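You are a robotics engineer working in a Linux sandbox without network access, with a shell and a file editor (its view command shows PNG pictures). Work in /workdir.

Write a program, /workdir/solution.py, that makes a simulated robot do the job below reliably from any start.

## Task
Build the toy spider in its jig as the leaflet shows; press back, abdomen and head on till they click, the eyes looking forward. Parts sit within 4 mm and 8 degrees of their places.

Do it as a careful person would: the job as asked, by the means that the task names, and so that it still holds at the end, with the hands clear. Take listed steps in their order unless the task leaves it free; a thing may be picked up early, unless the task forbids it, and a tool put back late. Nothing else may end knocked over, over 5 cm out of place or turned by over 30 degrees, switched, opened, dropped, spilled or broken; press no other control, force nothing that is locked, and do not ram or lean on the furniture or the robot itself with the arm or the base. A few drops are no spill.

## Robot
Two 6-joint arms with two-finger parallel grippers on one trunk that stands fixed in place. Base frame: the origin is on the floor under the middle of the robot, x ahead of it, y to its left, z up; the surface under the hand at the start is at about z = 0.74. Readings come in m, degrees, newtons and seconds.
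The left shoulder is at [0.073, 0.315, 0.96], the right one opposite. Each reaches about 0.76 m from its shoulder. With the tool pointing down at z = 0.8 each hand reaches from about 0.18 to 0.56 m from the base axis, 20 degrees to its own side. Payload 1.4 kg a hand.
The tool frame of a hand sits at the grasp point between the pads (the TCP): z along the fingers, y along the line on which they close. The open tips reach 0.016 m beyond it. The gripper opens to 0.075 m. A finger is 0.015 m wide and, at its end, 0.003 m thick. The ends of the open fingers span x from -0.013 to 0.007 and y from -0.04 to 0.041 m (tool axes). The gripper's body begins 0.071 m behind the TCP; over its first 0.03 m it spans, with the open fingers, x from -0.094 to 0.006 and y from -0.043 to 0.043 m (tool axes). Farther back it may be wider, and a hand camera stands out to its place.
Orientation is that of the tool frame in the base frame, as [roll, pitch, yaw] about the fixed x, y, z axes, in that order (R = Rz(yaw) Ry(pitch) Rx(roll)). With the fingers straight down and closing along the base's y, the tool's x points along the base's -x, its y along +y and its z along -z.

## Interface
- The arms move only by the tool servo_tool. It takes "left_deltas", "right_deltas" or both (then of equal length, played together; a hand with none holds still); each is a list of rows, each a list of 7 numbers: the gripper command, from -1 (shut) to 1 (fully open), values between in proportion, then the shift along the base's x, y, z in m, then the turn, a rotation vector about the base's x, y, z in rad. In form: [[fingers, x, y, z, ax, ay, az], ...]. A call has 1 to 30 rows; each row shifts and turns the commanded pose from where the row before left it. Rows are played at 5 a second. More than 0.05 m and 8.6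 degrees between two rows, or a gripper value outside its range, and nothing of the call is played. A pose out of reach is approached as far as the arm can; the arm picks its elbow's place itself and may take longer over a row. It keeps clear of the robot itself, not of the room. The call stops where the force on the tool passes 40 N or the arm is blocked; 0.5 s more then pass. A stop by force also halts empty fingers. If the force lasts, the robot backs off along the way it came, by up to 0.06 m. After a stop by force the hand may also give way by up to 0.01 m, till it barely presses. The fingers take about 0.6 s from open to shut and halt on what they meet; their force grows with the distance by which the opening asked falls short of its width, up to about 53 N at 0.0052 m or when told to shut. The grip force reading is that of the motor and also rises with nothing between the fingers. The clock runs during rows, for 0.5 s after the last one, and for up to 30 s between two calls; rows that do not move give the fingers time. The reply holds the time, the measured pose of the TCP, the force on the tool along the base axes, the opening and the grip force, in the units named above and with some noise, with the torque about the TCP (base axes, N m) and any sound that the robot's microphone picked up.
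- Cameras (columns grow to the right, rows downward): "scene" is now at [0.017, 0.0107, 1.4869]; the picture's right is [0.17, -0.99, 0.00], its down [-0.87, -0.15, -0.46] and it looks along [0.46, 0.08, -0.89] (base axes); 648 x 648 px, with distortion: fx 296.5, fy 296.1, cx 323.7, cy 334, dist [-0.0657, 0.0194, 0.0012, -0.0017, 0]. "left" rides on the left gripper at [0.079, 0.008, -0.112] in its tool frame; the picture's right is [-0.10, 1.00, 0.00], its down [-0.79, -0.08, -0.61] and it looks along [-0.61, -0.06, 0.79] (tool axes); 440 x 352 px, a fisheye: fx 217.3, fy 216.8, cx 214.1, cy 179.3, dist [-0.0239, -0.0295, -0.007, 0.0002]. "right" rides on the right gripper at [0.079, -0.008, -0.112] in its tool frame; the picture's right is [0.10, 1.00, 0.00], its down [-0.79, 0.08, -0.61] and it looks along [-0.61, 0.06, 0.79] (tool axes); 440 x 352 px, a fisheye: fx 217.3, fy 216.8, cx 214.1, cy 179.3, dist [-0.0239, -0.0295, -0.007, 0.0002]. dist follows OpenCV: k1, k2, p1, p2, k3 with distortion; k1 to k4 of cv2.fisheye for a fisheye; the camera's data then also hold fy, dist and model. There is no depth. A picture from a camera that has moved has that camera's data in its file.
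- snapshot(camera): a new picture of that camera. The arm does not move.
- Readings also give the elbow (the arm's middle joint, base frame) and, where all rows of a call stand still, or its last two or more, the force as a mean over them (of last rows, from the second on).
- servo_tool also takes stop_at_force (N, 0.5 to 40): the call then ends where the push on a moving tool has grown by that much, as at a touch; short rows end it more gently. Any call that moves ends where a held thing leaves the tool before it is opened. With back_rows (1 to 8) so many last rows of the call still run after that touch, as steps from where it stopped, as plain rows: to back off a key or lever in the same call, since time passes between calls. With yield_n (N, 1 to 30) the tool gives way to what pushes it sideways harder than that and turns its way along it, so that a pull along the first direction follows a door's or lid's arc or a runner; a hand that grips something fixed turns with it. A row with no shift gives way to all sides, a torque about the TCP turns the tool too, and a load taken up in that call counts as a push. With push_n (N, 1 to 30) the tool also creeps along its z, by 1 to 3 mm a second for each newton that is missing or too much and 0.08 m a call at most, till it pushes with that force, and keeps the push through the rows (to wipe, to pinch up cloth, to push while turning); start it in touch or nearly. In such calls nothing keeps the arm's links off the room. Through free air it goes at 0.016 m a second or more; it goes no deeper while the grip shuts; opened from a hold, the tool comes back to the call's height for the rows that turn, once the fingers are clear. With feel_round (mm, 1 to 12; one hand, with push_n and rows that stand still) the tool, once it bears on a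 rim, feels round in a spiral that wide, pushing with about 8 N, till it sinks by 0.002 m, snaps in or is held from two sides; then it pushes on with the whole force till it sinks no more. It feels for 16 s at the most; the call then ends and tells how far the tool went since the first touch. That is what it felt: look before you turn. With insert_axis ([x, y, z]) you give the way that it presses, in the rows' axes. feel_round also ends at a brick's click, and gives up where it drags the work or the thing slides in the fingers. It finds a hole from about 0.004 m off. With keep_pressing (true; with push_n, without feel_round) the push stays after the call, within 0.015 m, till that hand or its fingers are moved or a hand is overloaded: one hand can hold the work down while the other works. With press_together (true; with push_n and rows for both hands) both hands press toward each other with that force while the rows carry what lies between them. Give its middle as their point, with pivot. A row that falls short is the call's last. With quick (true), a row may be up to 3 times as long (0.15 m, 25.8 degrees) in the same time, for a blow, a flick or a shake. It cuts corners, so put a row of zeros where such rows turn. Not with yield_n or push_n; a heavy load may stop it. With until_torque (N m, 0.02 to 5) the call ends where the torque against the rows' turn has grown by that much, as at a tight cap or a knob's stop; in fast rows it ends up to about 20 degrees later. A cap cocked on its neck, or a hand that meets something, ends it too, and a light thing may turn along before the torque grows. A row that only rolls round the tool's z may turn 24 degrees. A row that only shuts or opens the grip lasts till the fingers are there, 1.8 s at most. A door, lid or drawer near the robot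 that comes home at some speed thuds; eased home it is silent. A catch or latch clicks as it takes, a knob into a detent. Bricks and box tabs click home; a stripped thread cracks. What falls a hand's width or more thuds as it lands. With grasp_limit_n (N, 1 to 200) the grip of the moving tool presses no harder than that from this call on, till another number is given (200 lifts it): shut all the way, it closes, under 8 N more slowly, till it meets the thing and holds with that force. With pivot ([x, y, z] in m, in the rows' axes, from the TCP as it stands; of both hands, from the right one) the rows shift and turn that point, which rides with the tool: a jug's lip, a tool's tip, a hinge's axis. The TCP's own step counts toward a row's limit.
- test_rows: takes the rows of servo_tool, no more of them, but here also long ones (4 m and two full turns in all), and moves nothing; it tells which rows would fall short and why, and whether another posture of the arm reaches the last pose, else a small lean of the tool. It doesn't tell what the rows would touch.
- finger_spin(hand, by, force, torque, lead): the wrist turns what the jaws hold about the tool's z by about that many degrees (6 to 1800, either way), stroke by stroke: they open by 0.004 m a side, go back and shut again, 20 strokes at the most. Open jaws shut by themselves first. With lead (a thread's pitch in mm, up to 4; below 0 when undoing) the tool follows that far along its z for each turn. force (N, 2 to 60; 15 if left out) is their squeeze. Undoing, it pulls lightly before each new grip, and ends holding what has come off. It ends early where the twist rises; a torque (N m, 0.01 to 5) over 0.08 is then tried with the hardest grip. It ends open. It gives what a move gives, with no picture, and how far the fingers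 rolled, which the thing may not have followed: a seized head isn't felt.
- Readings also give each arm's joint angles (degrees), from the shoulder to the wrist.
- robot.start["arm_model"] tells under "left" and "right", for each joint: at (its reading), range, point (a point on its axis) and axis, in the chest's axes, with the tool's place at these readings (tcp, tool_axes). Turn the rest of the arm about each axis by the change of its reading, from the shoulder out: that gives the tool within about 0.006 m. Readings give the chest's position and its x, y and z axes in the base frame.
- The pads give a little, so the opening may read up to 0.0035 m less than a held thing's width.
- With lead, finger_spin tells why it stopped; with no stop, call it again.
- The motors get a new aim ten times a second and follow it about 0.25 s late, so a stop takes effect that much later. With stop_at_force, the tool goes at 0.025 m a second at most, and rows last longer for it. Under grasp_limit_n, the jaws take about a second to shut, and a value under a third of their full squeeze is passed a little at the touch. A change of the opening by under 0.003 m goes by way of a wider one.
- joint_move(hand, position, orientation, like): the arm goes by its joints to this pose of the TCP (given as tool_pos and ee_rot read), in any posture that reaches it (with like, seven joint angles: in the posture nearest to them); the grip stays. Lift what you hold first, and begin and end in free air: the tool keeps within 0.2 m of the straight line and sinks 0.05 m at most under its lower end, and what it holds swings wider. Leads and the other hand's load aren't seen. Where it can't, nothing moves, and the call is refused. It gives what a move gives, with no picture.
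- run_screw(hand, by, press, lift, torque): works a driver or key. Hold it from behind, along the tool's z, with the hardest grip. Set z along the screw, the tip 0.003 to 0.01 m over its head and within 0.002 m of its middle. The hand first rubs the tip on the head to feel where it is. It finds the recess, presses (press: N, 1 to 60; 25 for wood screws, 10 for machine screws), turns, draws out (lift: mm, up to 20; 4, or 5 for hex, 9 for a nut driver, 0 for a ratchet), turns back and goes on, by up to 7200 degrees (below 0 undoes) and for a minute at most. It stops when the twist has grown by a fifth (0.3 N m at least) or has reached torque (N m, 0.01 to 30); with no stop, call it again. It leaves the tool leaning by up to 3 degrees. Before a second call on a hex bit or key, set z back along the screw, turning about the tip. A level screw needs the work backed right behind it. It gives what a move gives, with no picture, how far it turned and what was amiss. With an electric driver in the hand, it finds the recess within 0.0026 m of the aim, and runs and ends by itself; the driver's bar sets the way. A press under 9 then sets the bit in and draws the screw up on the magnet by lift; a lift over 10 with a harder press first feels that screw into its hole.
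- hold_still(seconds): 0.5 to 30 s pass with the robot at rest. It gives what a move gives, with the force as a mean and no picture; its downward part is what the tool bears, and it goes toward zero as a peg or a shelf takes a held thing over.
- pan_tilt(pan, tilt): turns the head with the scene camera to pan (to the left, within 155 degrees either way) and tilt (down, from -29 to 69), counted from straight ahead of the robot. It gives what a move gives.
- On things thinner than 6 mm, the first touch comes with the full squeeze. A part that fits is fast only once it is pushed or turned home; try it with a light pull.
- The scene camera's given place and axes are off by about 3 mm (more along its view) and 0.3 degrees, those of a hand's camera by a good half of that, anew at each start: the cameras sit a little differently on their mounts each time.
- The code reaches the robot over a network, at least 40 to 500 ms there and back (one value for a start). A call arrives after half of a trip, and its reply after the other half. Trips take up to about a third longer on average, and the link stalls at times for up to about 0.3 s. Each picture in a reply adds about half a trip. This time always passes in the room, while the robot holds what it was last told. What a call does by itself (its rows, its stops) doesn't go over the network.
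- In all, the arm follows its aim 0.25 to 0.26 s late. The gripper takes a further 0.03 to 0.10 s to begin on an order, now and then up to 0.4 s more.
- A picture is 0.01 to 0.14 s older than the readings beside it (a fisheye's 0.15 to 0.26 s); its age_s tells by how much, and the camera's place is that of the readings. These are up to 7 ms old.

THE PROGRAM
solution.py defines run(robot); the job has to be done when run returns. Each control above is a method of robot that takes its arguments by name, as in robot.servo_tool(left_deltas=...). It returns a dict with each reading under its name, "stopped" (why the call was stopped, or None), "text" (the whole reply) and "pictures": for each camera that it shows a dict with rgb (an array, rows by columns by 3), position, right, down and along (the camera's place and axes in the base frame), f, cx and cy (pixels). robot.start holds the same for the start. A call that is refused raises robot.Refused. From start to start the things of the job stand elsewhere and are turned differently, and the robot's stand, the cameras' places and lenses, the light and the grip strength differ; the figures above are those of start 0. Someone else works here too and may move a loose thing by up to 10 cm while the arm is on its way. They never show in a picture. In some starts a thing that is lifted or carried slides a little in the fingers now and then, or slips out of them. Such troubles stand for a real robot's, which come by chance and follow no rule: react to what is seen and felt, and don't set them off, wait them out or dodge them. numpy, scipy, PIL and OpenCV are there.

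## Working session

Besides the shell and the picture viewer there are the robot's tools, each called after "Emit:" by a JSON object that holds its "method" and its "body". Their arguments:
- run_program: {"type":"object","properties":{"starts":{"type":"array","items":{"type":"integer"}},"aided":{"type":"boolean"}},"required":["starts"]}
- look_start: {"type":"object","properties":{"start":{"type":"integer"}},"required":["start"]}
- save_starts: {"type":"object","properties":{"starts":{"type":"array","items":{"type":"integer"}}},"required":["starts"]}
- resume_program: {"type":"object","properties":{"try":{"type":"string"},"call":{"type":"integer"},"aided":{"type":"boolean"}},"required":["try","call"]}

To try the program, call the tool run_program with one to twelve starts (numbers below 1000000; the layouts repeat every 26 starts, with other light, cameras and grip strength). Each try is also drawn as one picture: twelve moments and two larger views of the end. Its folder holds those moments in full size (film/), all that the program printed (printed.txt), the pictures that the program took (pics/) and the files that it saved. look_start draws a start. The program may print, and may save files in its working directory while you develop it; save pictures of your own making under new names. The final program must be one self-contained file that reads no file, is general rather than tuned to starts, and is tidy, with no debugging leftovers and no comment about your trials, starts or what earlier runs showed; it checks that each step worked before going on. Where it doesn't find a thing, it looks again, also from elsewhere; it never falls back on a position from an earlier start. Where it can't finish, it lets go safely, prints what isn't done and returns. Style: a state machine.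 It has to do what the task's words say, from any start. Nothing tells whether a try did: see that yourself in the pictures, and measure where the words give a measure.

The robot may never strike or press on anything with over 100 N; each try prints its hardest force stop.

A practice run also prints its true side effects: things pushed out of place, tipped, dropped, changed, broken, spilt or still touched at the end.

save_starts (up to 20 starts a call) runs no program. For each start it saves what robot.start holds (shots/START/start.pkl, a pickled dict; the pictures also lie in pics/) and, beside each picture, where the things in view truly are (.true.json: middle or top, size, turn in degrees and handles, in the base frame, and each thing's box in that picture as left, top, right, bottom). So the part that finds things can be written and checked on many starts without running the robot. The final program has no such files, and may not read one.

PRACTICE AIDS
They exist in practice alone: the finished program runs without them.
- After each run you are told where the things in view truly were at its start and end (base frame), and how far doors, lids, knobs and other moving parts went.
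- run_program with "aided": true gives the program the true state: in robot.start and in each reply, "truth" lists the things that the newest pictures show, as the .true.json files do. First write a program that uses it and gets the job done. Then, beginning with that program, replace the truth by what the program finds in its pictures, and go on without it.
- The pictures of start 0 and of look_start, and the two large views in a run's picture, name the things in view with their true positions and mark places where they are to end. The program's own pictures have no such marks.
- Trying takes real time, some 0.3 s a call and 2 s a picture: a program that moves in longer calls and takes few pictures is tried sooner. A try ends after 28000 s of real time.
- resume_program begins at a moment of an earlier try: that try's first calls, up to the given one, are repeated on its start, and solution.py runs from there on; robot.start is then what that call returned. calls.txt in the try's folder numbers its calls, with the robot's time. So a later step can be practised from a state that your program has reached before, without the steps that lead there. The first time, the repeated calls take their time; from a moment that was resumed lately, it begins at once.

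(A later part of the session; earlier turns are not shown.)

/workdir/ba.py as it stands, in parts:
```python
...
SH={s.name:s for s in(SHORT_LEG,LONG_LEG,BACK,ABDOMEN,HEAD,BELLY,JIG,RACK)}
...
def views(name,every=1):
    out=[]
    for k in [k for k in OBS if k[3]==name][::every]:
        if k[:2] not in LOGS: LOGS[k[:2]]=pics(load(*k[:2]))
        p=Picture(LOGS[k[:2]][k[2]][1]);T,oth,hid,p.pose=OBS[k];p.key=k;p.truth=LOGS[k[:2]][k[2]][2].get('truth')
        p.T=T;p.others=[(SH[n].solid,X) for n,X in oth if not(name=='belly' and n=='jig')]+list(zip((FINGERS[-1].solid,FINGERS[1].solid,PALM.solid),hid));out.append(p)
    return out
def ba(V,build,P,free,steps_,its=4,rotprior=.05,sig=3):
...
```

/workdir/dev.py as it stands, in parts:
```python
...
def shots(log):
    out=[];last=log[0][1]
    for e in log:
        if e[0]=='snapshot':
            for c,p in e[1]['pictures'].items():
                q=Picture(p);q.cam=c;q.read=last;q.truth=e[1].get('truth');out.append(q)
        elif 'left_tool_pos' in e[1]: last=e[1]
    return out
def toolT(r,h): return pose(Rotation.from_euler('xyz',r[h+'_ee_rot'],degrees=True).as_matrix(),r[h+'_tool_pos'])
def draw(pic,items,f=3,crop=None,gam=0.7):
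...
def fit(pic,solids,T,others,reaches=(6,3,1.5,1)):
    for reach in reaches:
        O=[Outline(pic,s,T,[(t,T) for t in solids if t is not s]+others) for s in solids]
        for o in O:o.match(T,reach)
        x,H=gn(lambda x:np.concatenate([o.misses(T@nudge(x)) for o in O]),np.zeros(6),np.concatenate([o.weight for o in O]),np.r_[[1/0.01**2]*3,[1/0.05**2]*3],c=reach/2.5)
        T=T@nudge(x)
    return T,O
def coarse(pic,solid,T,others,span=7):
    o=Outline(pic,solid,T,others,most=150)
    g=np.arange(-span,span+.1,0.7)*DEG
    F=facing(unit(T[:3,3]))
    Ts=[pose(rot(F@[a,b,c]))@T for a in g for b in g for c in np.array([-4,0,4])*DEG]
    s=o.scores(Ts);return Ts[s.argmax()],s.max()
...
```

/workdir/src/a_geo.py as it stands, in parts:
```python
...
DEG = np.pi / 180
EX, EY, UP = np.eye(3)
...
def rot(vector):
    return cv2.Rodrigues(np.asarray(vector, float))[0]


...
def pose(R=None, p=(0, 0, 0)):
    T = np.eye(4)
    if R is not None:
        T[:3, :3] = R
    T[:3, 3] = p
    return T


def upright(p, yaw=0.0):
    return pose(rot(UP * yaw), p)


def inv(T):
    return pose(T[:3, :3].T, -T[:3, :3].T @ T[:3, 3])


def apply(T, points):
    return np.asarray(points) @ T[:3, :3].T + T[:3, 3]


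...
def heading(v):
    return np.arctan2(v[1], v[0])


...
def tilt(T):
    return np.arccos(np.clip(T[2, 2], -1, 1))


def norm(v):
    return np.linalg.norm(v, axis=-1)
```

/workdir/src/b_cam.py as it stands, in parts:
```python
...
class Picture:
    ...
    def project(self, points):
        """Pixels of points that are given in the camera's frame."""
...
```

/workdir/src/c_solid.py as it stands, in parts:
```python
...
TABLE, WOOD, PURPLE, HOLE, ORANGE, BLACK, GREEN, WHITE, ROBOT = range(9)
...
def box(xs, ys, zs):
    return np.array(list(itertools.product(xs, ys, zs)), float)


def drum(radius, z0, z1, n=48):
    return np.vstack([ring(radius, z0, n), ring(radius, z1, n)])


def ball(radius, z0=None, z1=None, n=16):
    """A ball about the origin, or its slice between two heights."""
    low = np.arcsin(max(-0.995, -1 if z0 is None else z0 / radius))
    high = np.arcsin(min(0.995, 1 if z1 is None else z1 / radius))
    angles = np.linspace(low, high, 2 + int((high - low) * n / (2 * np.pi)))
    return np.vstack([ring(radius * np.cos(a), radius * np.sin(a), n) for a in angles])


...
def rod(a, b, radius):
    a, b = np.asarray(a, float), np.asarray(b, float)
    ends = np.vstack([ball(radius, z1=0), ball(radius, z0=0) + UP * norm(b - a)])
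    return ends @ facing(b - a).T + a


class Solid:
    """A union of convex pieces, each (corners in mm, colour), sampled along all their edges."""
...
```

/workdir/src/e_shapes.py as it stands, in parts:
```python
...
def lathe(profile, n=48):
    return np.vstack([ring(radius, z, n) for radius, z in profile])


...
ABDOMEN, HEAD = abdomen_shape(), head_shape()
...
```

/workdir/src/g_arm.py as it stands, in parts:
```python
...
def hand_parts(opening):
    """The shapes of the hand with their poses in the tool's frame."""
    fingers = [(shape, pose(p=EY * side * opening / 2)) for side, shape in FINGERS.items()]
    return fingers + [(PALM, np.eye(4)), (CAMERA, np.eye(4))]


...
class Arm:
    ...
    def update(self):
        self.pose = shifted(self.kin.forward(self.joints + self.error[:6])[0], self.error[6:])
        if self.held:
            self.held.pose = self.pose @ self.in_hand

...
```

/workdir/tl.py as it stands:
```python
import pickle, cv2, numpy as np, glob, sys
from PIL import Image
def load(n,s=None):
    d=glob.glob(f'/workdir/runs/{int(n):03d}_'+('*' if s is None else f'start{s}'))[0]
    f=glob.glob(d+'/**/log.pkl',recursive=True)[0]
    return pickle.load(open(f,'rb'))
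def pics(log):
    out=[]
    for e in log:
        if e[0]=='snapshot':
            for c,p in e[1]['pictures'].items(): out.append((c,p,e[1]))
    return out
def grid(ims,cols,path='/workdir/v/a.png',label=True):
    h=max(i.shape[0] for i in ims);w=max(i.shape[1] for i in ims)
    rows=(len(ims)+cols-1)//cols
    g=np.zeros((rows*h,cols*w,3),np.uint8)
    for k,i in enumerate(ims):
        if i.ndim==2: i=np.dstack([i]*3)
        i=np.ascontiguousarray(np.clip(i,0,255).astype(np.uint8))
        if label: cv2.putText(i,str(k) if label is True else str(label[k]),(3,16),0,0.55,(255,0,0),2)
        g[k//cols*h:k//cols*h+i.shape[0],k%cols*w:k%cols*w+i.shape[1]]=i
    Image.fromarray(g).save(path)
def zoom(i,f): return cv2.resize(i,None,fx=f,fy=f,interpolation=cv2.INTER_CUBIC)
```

```bash
cd /workdir && cat > x.py <<'E'
from ba import *
def leg(col):
    def build(P):
        globals().update({'_'+k:v for k,v in P.items()})
        knee,ankle,foot=np.array([[_kx,0,_kz],[_ax,0,_az],[_fx,0,_fz]])
        return [[(p,col) for p in[box((_p0,_p1),(-_pw,_pw),(0,_pt)),box((-_tl,_tl),(-_tw,_tw),(-_td,1)),rod((_hx,0,_hz),knee,_r),drum(_kr,-_kw,_kw,24)[:,(0,2,1)]+knee,rod(knee,ankle,_r),ball(_ar)+ankle,rod(ankle,foot,_r2)]]]
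    return build
B=dict(p0=-4,p1=14,pw=3.05,pt=5,tl=4,tw=3,td=12,hx=13.2,hz=1.8,r=2.9,kr=6.95,kw=5.9,ar=3.85,r2=2.6)
for nm,col,Q in(('short leg',ORANGE,dict(kx=32.8,kz=35.8,ax=60,az=15.7,fx=72.1,fz=-13.4)),('long leg',BLACK,dict(kx=40,kz=39.7,ax=73.2,az=15.7,fx=87.9,fz=-13.2))):
    V=views(nm);P={**B,**Q};ba(V,leg(col),P,[k for k in P if k not in('fx','hz')],(1.,),sig=.3)
def head(P):
    globals().update({'_'+k:v for k,v in P.items()})
    pieces=[(ball(17,z0=-16,n=48),GREEN)]
    for side in(-1,1):
        R=rot(UP*side*_az*DEG)@rot(EY*(90-_el)*DEG)
        pieces+=[(lathe([(_r0,_z0),(_r1,_z1),(_r2,_z2)],24)@R.T,WHITE),(lathe([(_r3,_z2),(_r4,_z4)],16)@R.T,BLACK)]
    return [[(p+(0,0,16),c) for p,c in pieces]]
P=dict(az=24.4,el=20,r0=5.4,z0=16.1,r1=5.3,z1=17.2,r2=4,z2=18.4,r3=2.3,r4=2,z4=19.2)
V=views('head')[:6]
for p in V:
    W=p.pose@p.T;p.T=inv(p.pose)@upright(apply(W,HEAD.heart),heading(W[:,0]))@pose(p=-HEAD.heart)
import ba as M
M.gn0=M.gn;M.gn=lambda f,x,w,pr,c:M.gn0(f,x,w,np.r_[pr[:3],1e9,1e9,100],c=c)
ba(V,head,P,[k for k in P if k not in('z0',)],(.8,),its=8,sig=1)
grid([draw(p,[(p.O[0],p.T)],6,np.r_[p.project(apply(p.T,HEAD.heart))-35,70,70].astype(int)) for p in V[:4]+V[4:6]],3)
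for p in V: print(apply(p.pose@p.T,HEAD.heart),heading((p.pose@p.T)[:,0])/DEG,[(t['centre'],t['yaw']) for t in p.truth if 'head' in t['name']])
P=dict(x=60,y=92,z=5.1,r0=-53,r1=-27.4,ry=85.8,h=22)
def rack(P):
    globals().update({'_'+k:v for k,v in P.items()})
    return [[(box((-_x,_x),(-_y,_y),(0,_z)),WOOD),(np.vstack([drum(4,0,_h,16)+(x,y,0) for x in(_r0,_r1) for y in(-_ry,_ry)]),WOOD)]]
ba(views('rack'),rack,P,[k for k in P if k!='y'],(2,))
E
time python3 x.py
```

```text
0.27 {'p0': -3.82, 'p1': 16.23, 'pw': 3.14, 'pt': 5.23, 'tl': 3.88, 'tw': 3.38, 'td': 10.68, 'hx': 13.59, 'r': 3.08, 'kr': 7.04, 'kw': 5.39, 'ar': 4.06, 'r2': 2.61, 'kx': 33.17, 'kz': 35.59, 'ax': 60.19, 'az': 15.4, 'fz': -14.0}
0.204 {'p0': -4.02, 'p1': 14.71, 'pw': 2.94, 'pt': 5.42, 'tl': 3.49, 'tw': 2.94, 'td': 10.94, 'hx': 12.97, 'r': 2.97, 'kr': 7.03, 'kw': 5.38, 'ar': 3.8, 'r2': 2.78, 'kx': 39.93, 'kz': 39.89, 'ax': 73.18, 'az': 15.25, 'fz': -13.7}
0.391 {'az': 25.43, 'el': 20.71, 'r0': 5.51, 'r1': 5.67, 'z1': 16.69, 'r2': 4.93, 'z2': 18.78, 'r3': 2.28, 'r4': 2.42, 'z4': 19.21}
[0.42  0.048 0.756] 177.38318319790176 [([0.413, 0.051, 0.756], -92.0)]
[0.419 0.049 0.755] 177.4623308625919 [([0.413, 0.051, 0.756], -92.0)]
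[0.418 0.049 0.755] 176.59404729784282 [([0.413, 0.051, 0.756], -92.0)]
[0.418 0.049 0.755] 177.09610633401113 [([0.413, 0.051, 0.756], -92.0)]
[0.417 0.049 0.776] 177.65683806534602 [([0.414, 0.051, 0.775], -92.0)]
[0.504 0.006 0.84 ] -173.78956552239802 [([0.507, 0.002, 0.84], -85.0)]
0.16 {'x': 60.01, 'z': 5.4, 'r0': -53.2, 'r1': -27.17, 'ry': 86.11, 'h': 21.82}
real	0m13.728s
user	0m18.867s
sys	0m1.946s
```

View /workdir/v/a.png

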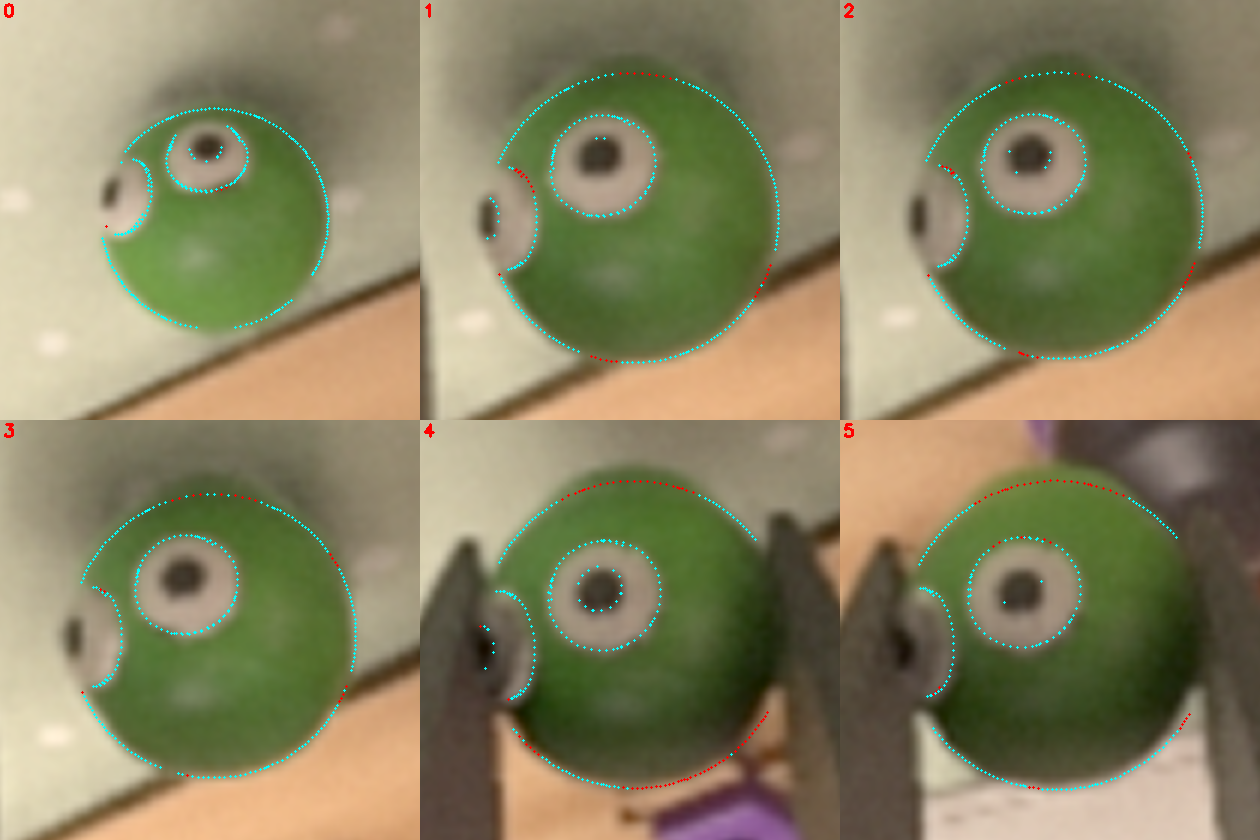

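```bash
cd /workdir && cat > x.py <<'E'
from dev import *
L=shots(load(6));ims=[];lab=[]
for i,p in enumerate(L):
    for t in p.truth or []:
        if t['name'] in('spider head','spider abdomen','spider back') and t['centre'][2]>.8 and p.cam=='left':
            c=p.project(apply(inv(p.pose),t['centre']));ims.append(draw(p,[],5,np.r_[c-40,80,80].astype(int),.55));lab.append(i)
grid(ims,3,label=lab)
E
python3 x.py
```

```text
(no output)
```

View /workdir/v/a.png

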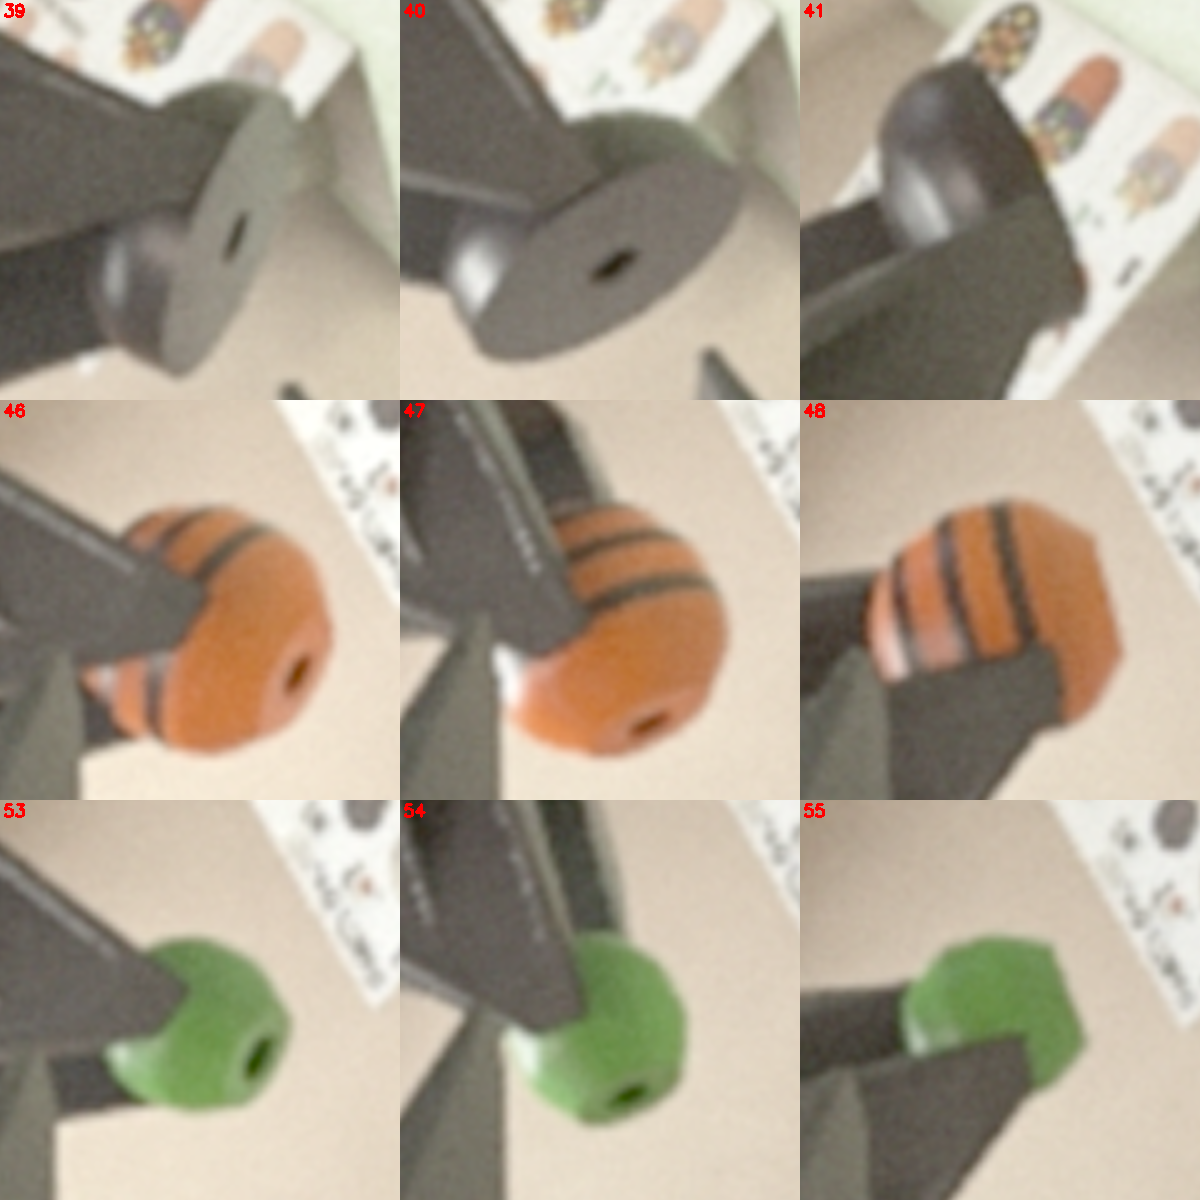

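```bash
cd /workdir && cat > x.py <<'E'
from ba import *
import ba as M
def prof(P): return [(P[f'r{i}'],P[f'z{i}']) for i in range(P['n'])]
def head(P):
    globals().update({'_'+k:v for k,v in P.items()})
    pieces=[(lathe(prof(P)),GREEN)]
    for side in(-1,1):
        R=rot(UP*side*_az*DEG)@rot(EY*(90-_el)*DEG)
        pieces+=[(lathe([(_ea,14.5),(_ea,_eb),(_ec,_ed)],24)@R.T+(0,0,_ez),WHITE),(lathe([(_ee,_ed-.5),(_ee,_eg)],16)@R.T+(0,0,_ez),BLACK)]
    return [pieces]
def abd(P):
    pr=np.array(prof(P));b=[0]+[P[f's{i}'] for i in range(6)]+[48];out=[]
    for i,(lo,hi) in enumerate(zip(b,b[1:])):
        out.append((lathe([(np.interp(z,pr[:,1],pr[:,0]),z) for z in np.clip(pr[:,1],lo,hi)]),(ORANGE,BLACK)[i%2]))
    return [out]
def back(P): return [[(lathe(prof(P)),BLACK)]]
def mk(pr,**k): return dict(n=len(pr),**{f'{c}{i}':float(v) for i,p in enumerate(pr) for c,v in zip('rz',p)},**k)
L6=shots(load(6));ims=[]
for nm,b,P,H in(('head',head,mk([(10,0),(15.6,9),(17,17),(15,24.5),(10.5,30),(4,33)],az=25,el=20,ea=5.5,eb=17.5,ec=4.5,ed=18.6,ee=2.3,eg=19.2,ez=17),33),
              ('abdomen',abd,mk([(13,0),(22,9),(25,20),(23.5,31),(17.5,41),(6,48)],s0=15,s1=19,s2=26,s3=30,s4=36.5,s5=40),48),
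              ('back',back,mk([(28,0),(28,8.8),(25.4,14),(18.9,20),(9.2,24)]),24)):
    V=views(nm)[:6] if nm=='head' else views(nm);S=Solid(b(P)[0],1.)
    for p in V:
        W=p.pose@p.T;p.T=inv(p.pose)@upright(apply(W,SH[nm].heart),heading(W[:,0]))@pose(p=-SH[nm].heart)
    for i,p in enumerate(L6):
        for t in p.truth or []:
            if t['name']=='spider '+nm and t['tilt']<8 and norm(p.pose[:3,3]-t['centre'])<.24:
                p.T=inv(p.pose)@upright(t['centre']-UP*H/2000,(t['yaw']-90)*DEG)
                p.others=[(s.solid,inv(p.pose)@toolT(p.read,p.cam)@X) for s,X in hand_parts(p.read[p.cam+'_width'])[:3]]
                p.T,sc=coarse(p,S,p.T,p.others)
                if sc>.35: p.T,_=fit(p,[S],p.T,p.others,(5,3));V+=[p]*(4 if i in(41,48,55) else 1);p.key=i
    ba(V,b,P,[k for k in P if k not in('n','z0',f"z{P['n']-1}",'r1' if nm=='back' else 'r2')],(.8,),its=10,sig=.5)
    U=[p for p in V if p.key in(41,48,55)][:1]+[V[2],V[4],V[5]]
    ims+=[draw(p,[(p.O[0],p.T)],4,np.r_[p.project(apply(p.T,SH[nm].heart))-50,100,100].astype(int)) for p in U]
    print([ (round((apply(p.pose@p.T,UP*H/2000)[2]-[t['centre'][2] for t in p.truth if nm in t['name']][0])*1000,1),round(tilt(p.pose@p.T)/DEG)) for p in V[:18] if any(nm in t['name'] for t in p.truth)].__repr__().replace('np.float64',''))
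grid(ims,4)
E
time python3 x.py
```

```text
0.308 {'r0': 10.21, 'r1': 16.18, 'z1': 10.43, 'z2': 18.72, 'r3': 14.49, 'z3': 25.89, 'r4': 11.81, 'z4': 29.4, 'r5': 4.0, 'az': 26.75, 'el': 19.15, 'ea': 5.64, 'eb': 17.11, 'ec': 5.25, 'ed': 18.03, 'ee': 2.31, 'eg': 18.53, 'ez': 16.92}
[((-1.2), 1), ((-2.0), 1), ((-1.8), 1), ((-2.2), 1), ((-0.5), 2), ((-1.3), 2), ((-1.7), 6), ((-2.0), 10), ((-2.8), 3), ((0.0), 4)]
0.198 {'r0': 10.66, 'r1': 22.99, 'z1': 11.38, 'z2': 24.66, 'r3': 23.2, 'z3': 32.79, 'r4': 18.7, 'z4': 41.55, 'r5': 8.23, 's0': 14.8, 's1': 19.19, 's2': 25.99, 's3': 30.36, 's4': 37.05, 's5': 41.4}
[((-0.9), 0), ((-1.0), 1), ((-1.2), 0), ((-1.2), 0), ((-0.5), 1), ((2.4), 1), ((-1.5), 1), ((-0.3), 1), ((-5.1), 1), ((-0.8), 1), ((-1.3), 1), ((-1.3), 1), ((-1.3), 1), ((1.1), 0), ((1.3), 1), ((-2.4), 1), ((0.0), 1), ((-4.9), 3)]
0.185 {'r0': 28.13, 'z1': 10.02, 'r2': 25.01, 'z2': 15.45, 'r3': 21.65, 'z3': 19.01, 'r4': 10.92}
[((-2.0), 1), ((-1.0), 1), ((-1.0), 1), ((-0.2), 1), ((-3.7), 1), ((-2.6), 1), ((-2.6), 0), ((-5.7), 1), ((-1.8), 1), ((-1.0), 2), ((-1.3), 2), ((-1.1), 2), ((1.2), 1), ((-0.3), 1), ((-3.0), 1), ((-1.2), 1), ((-4.7), 1), ((-2.6), 1)]
real	0m13.315s
user	0m22.660s
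sys	0m0.491s
```

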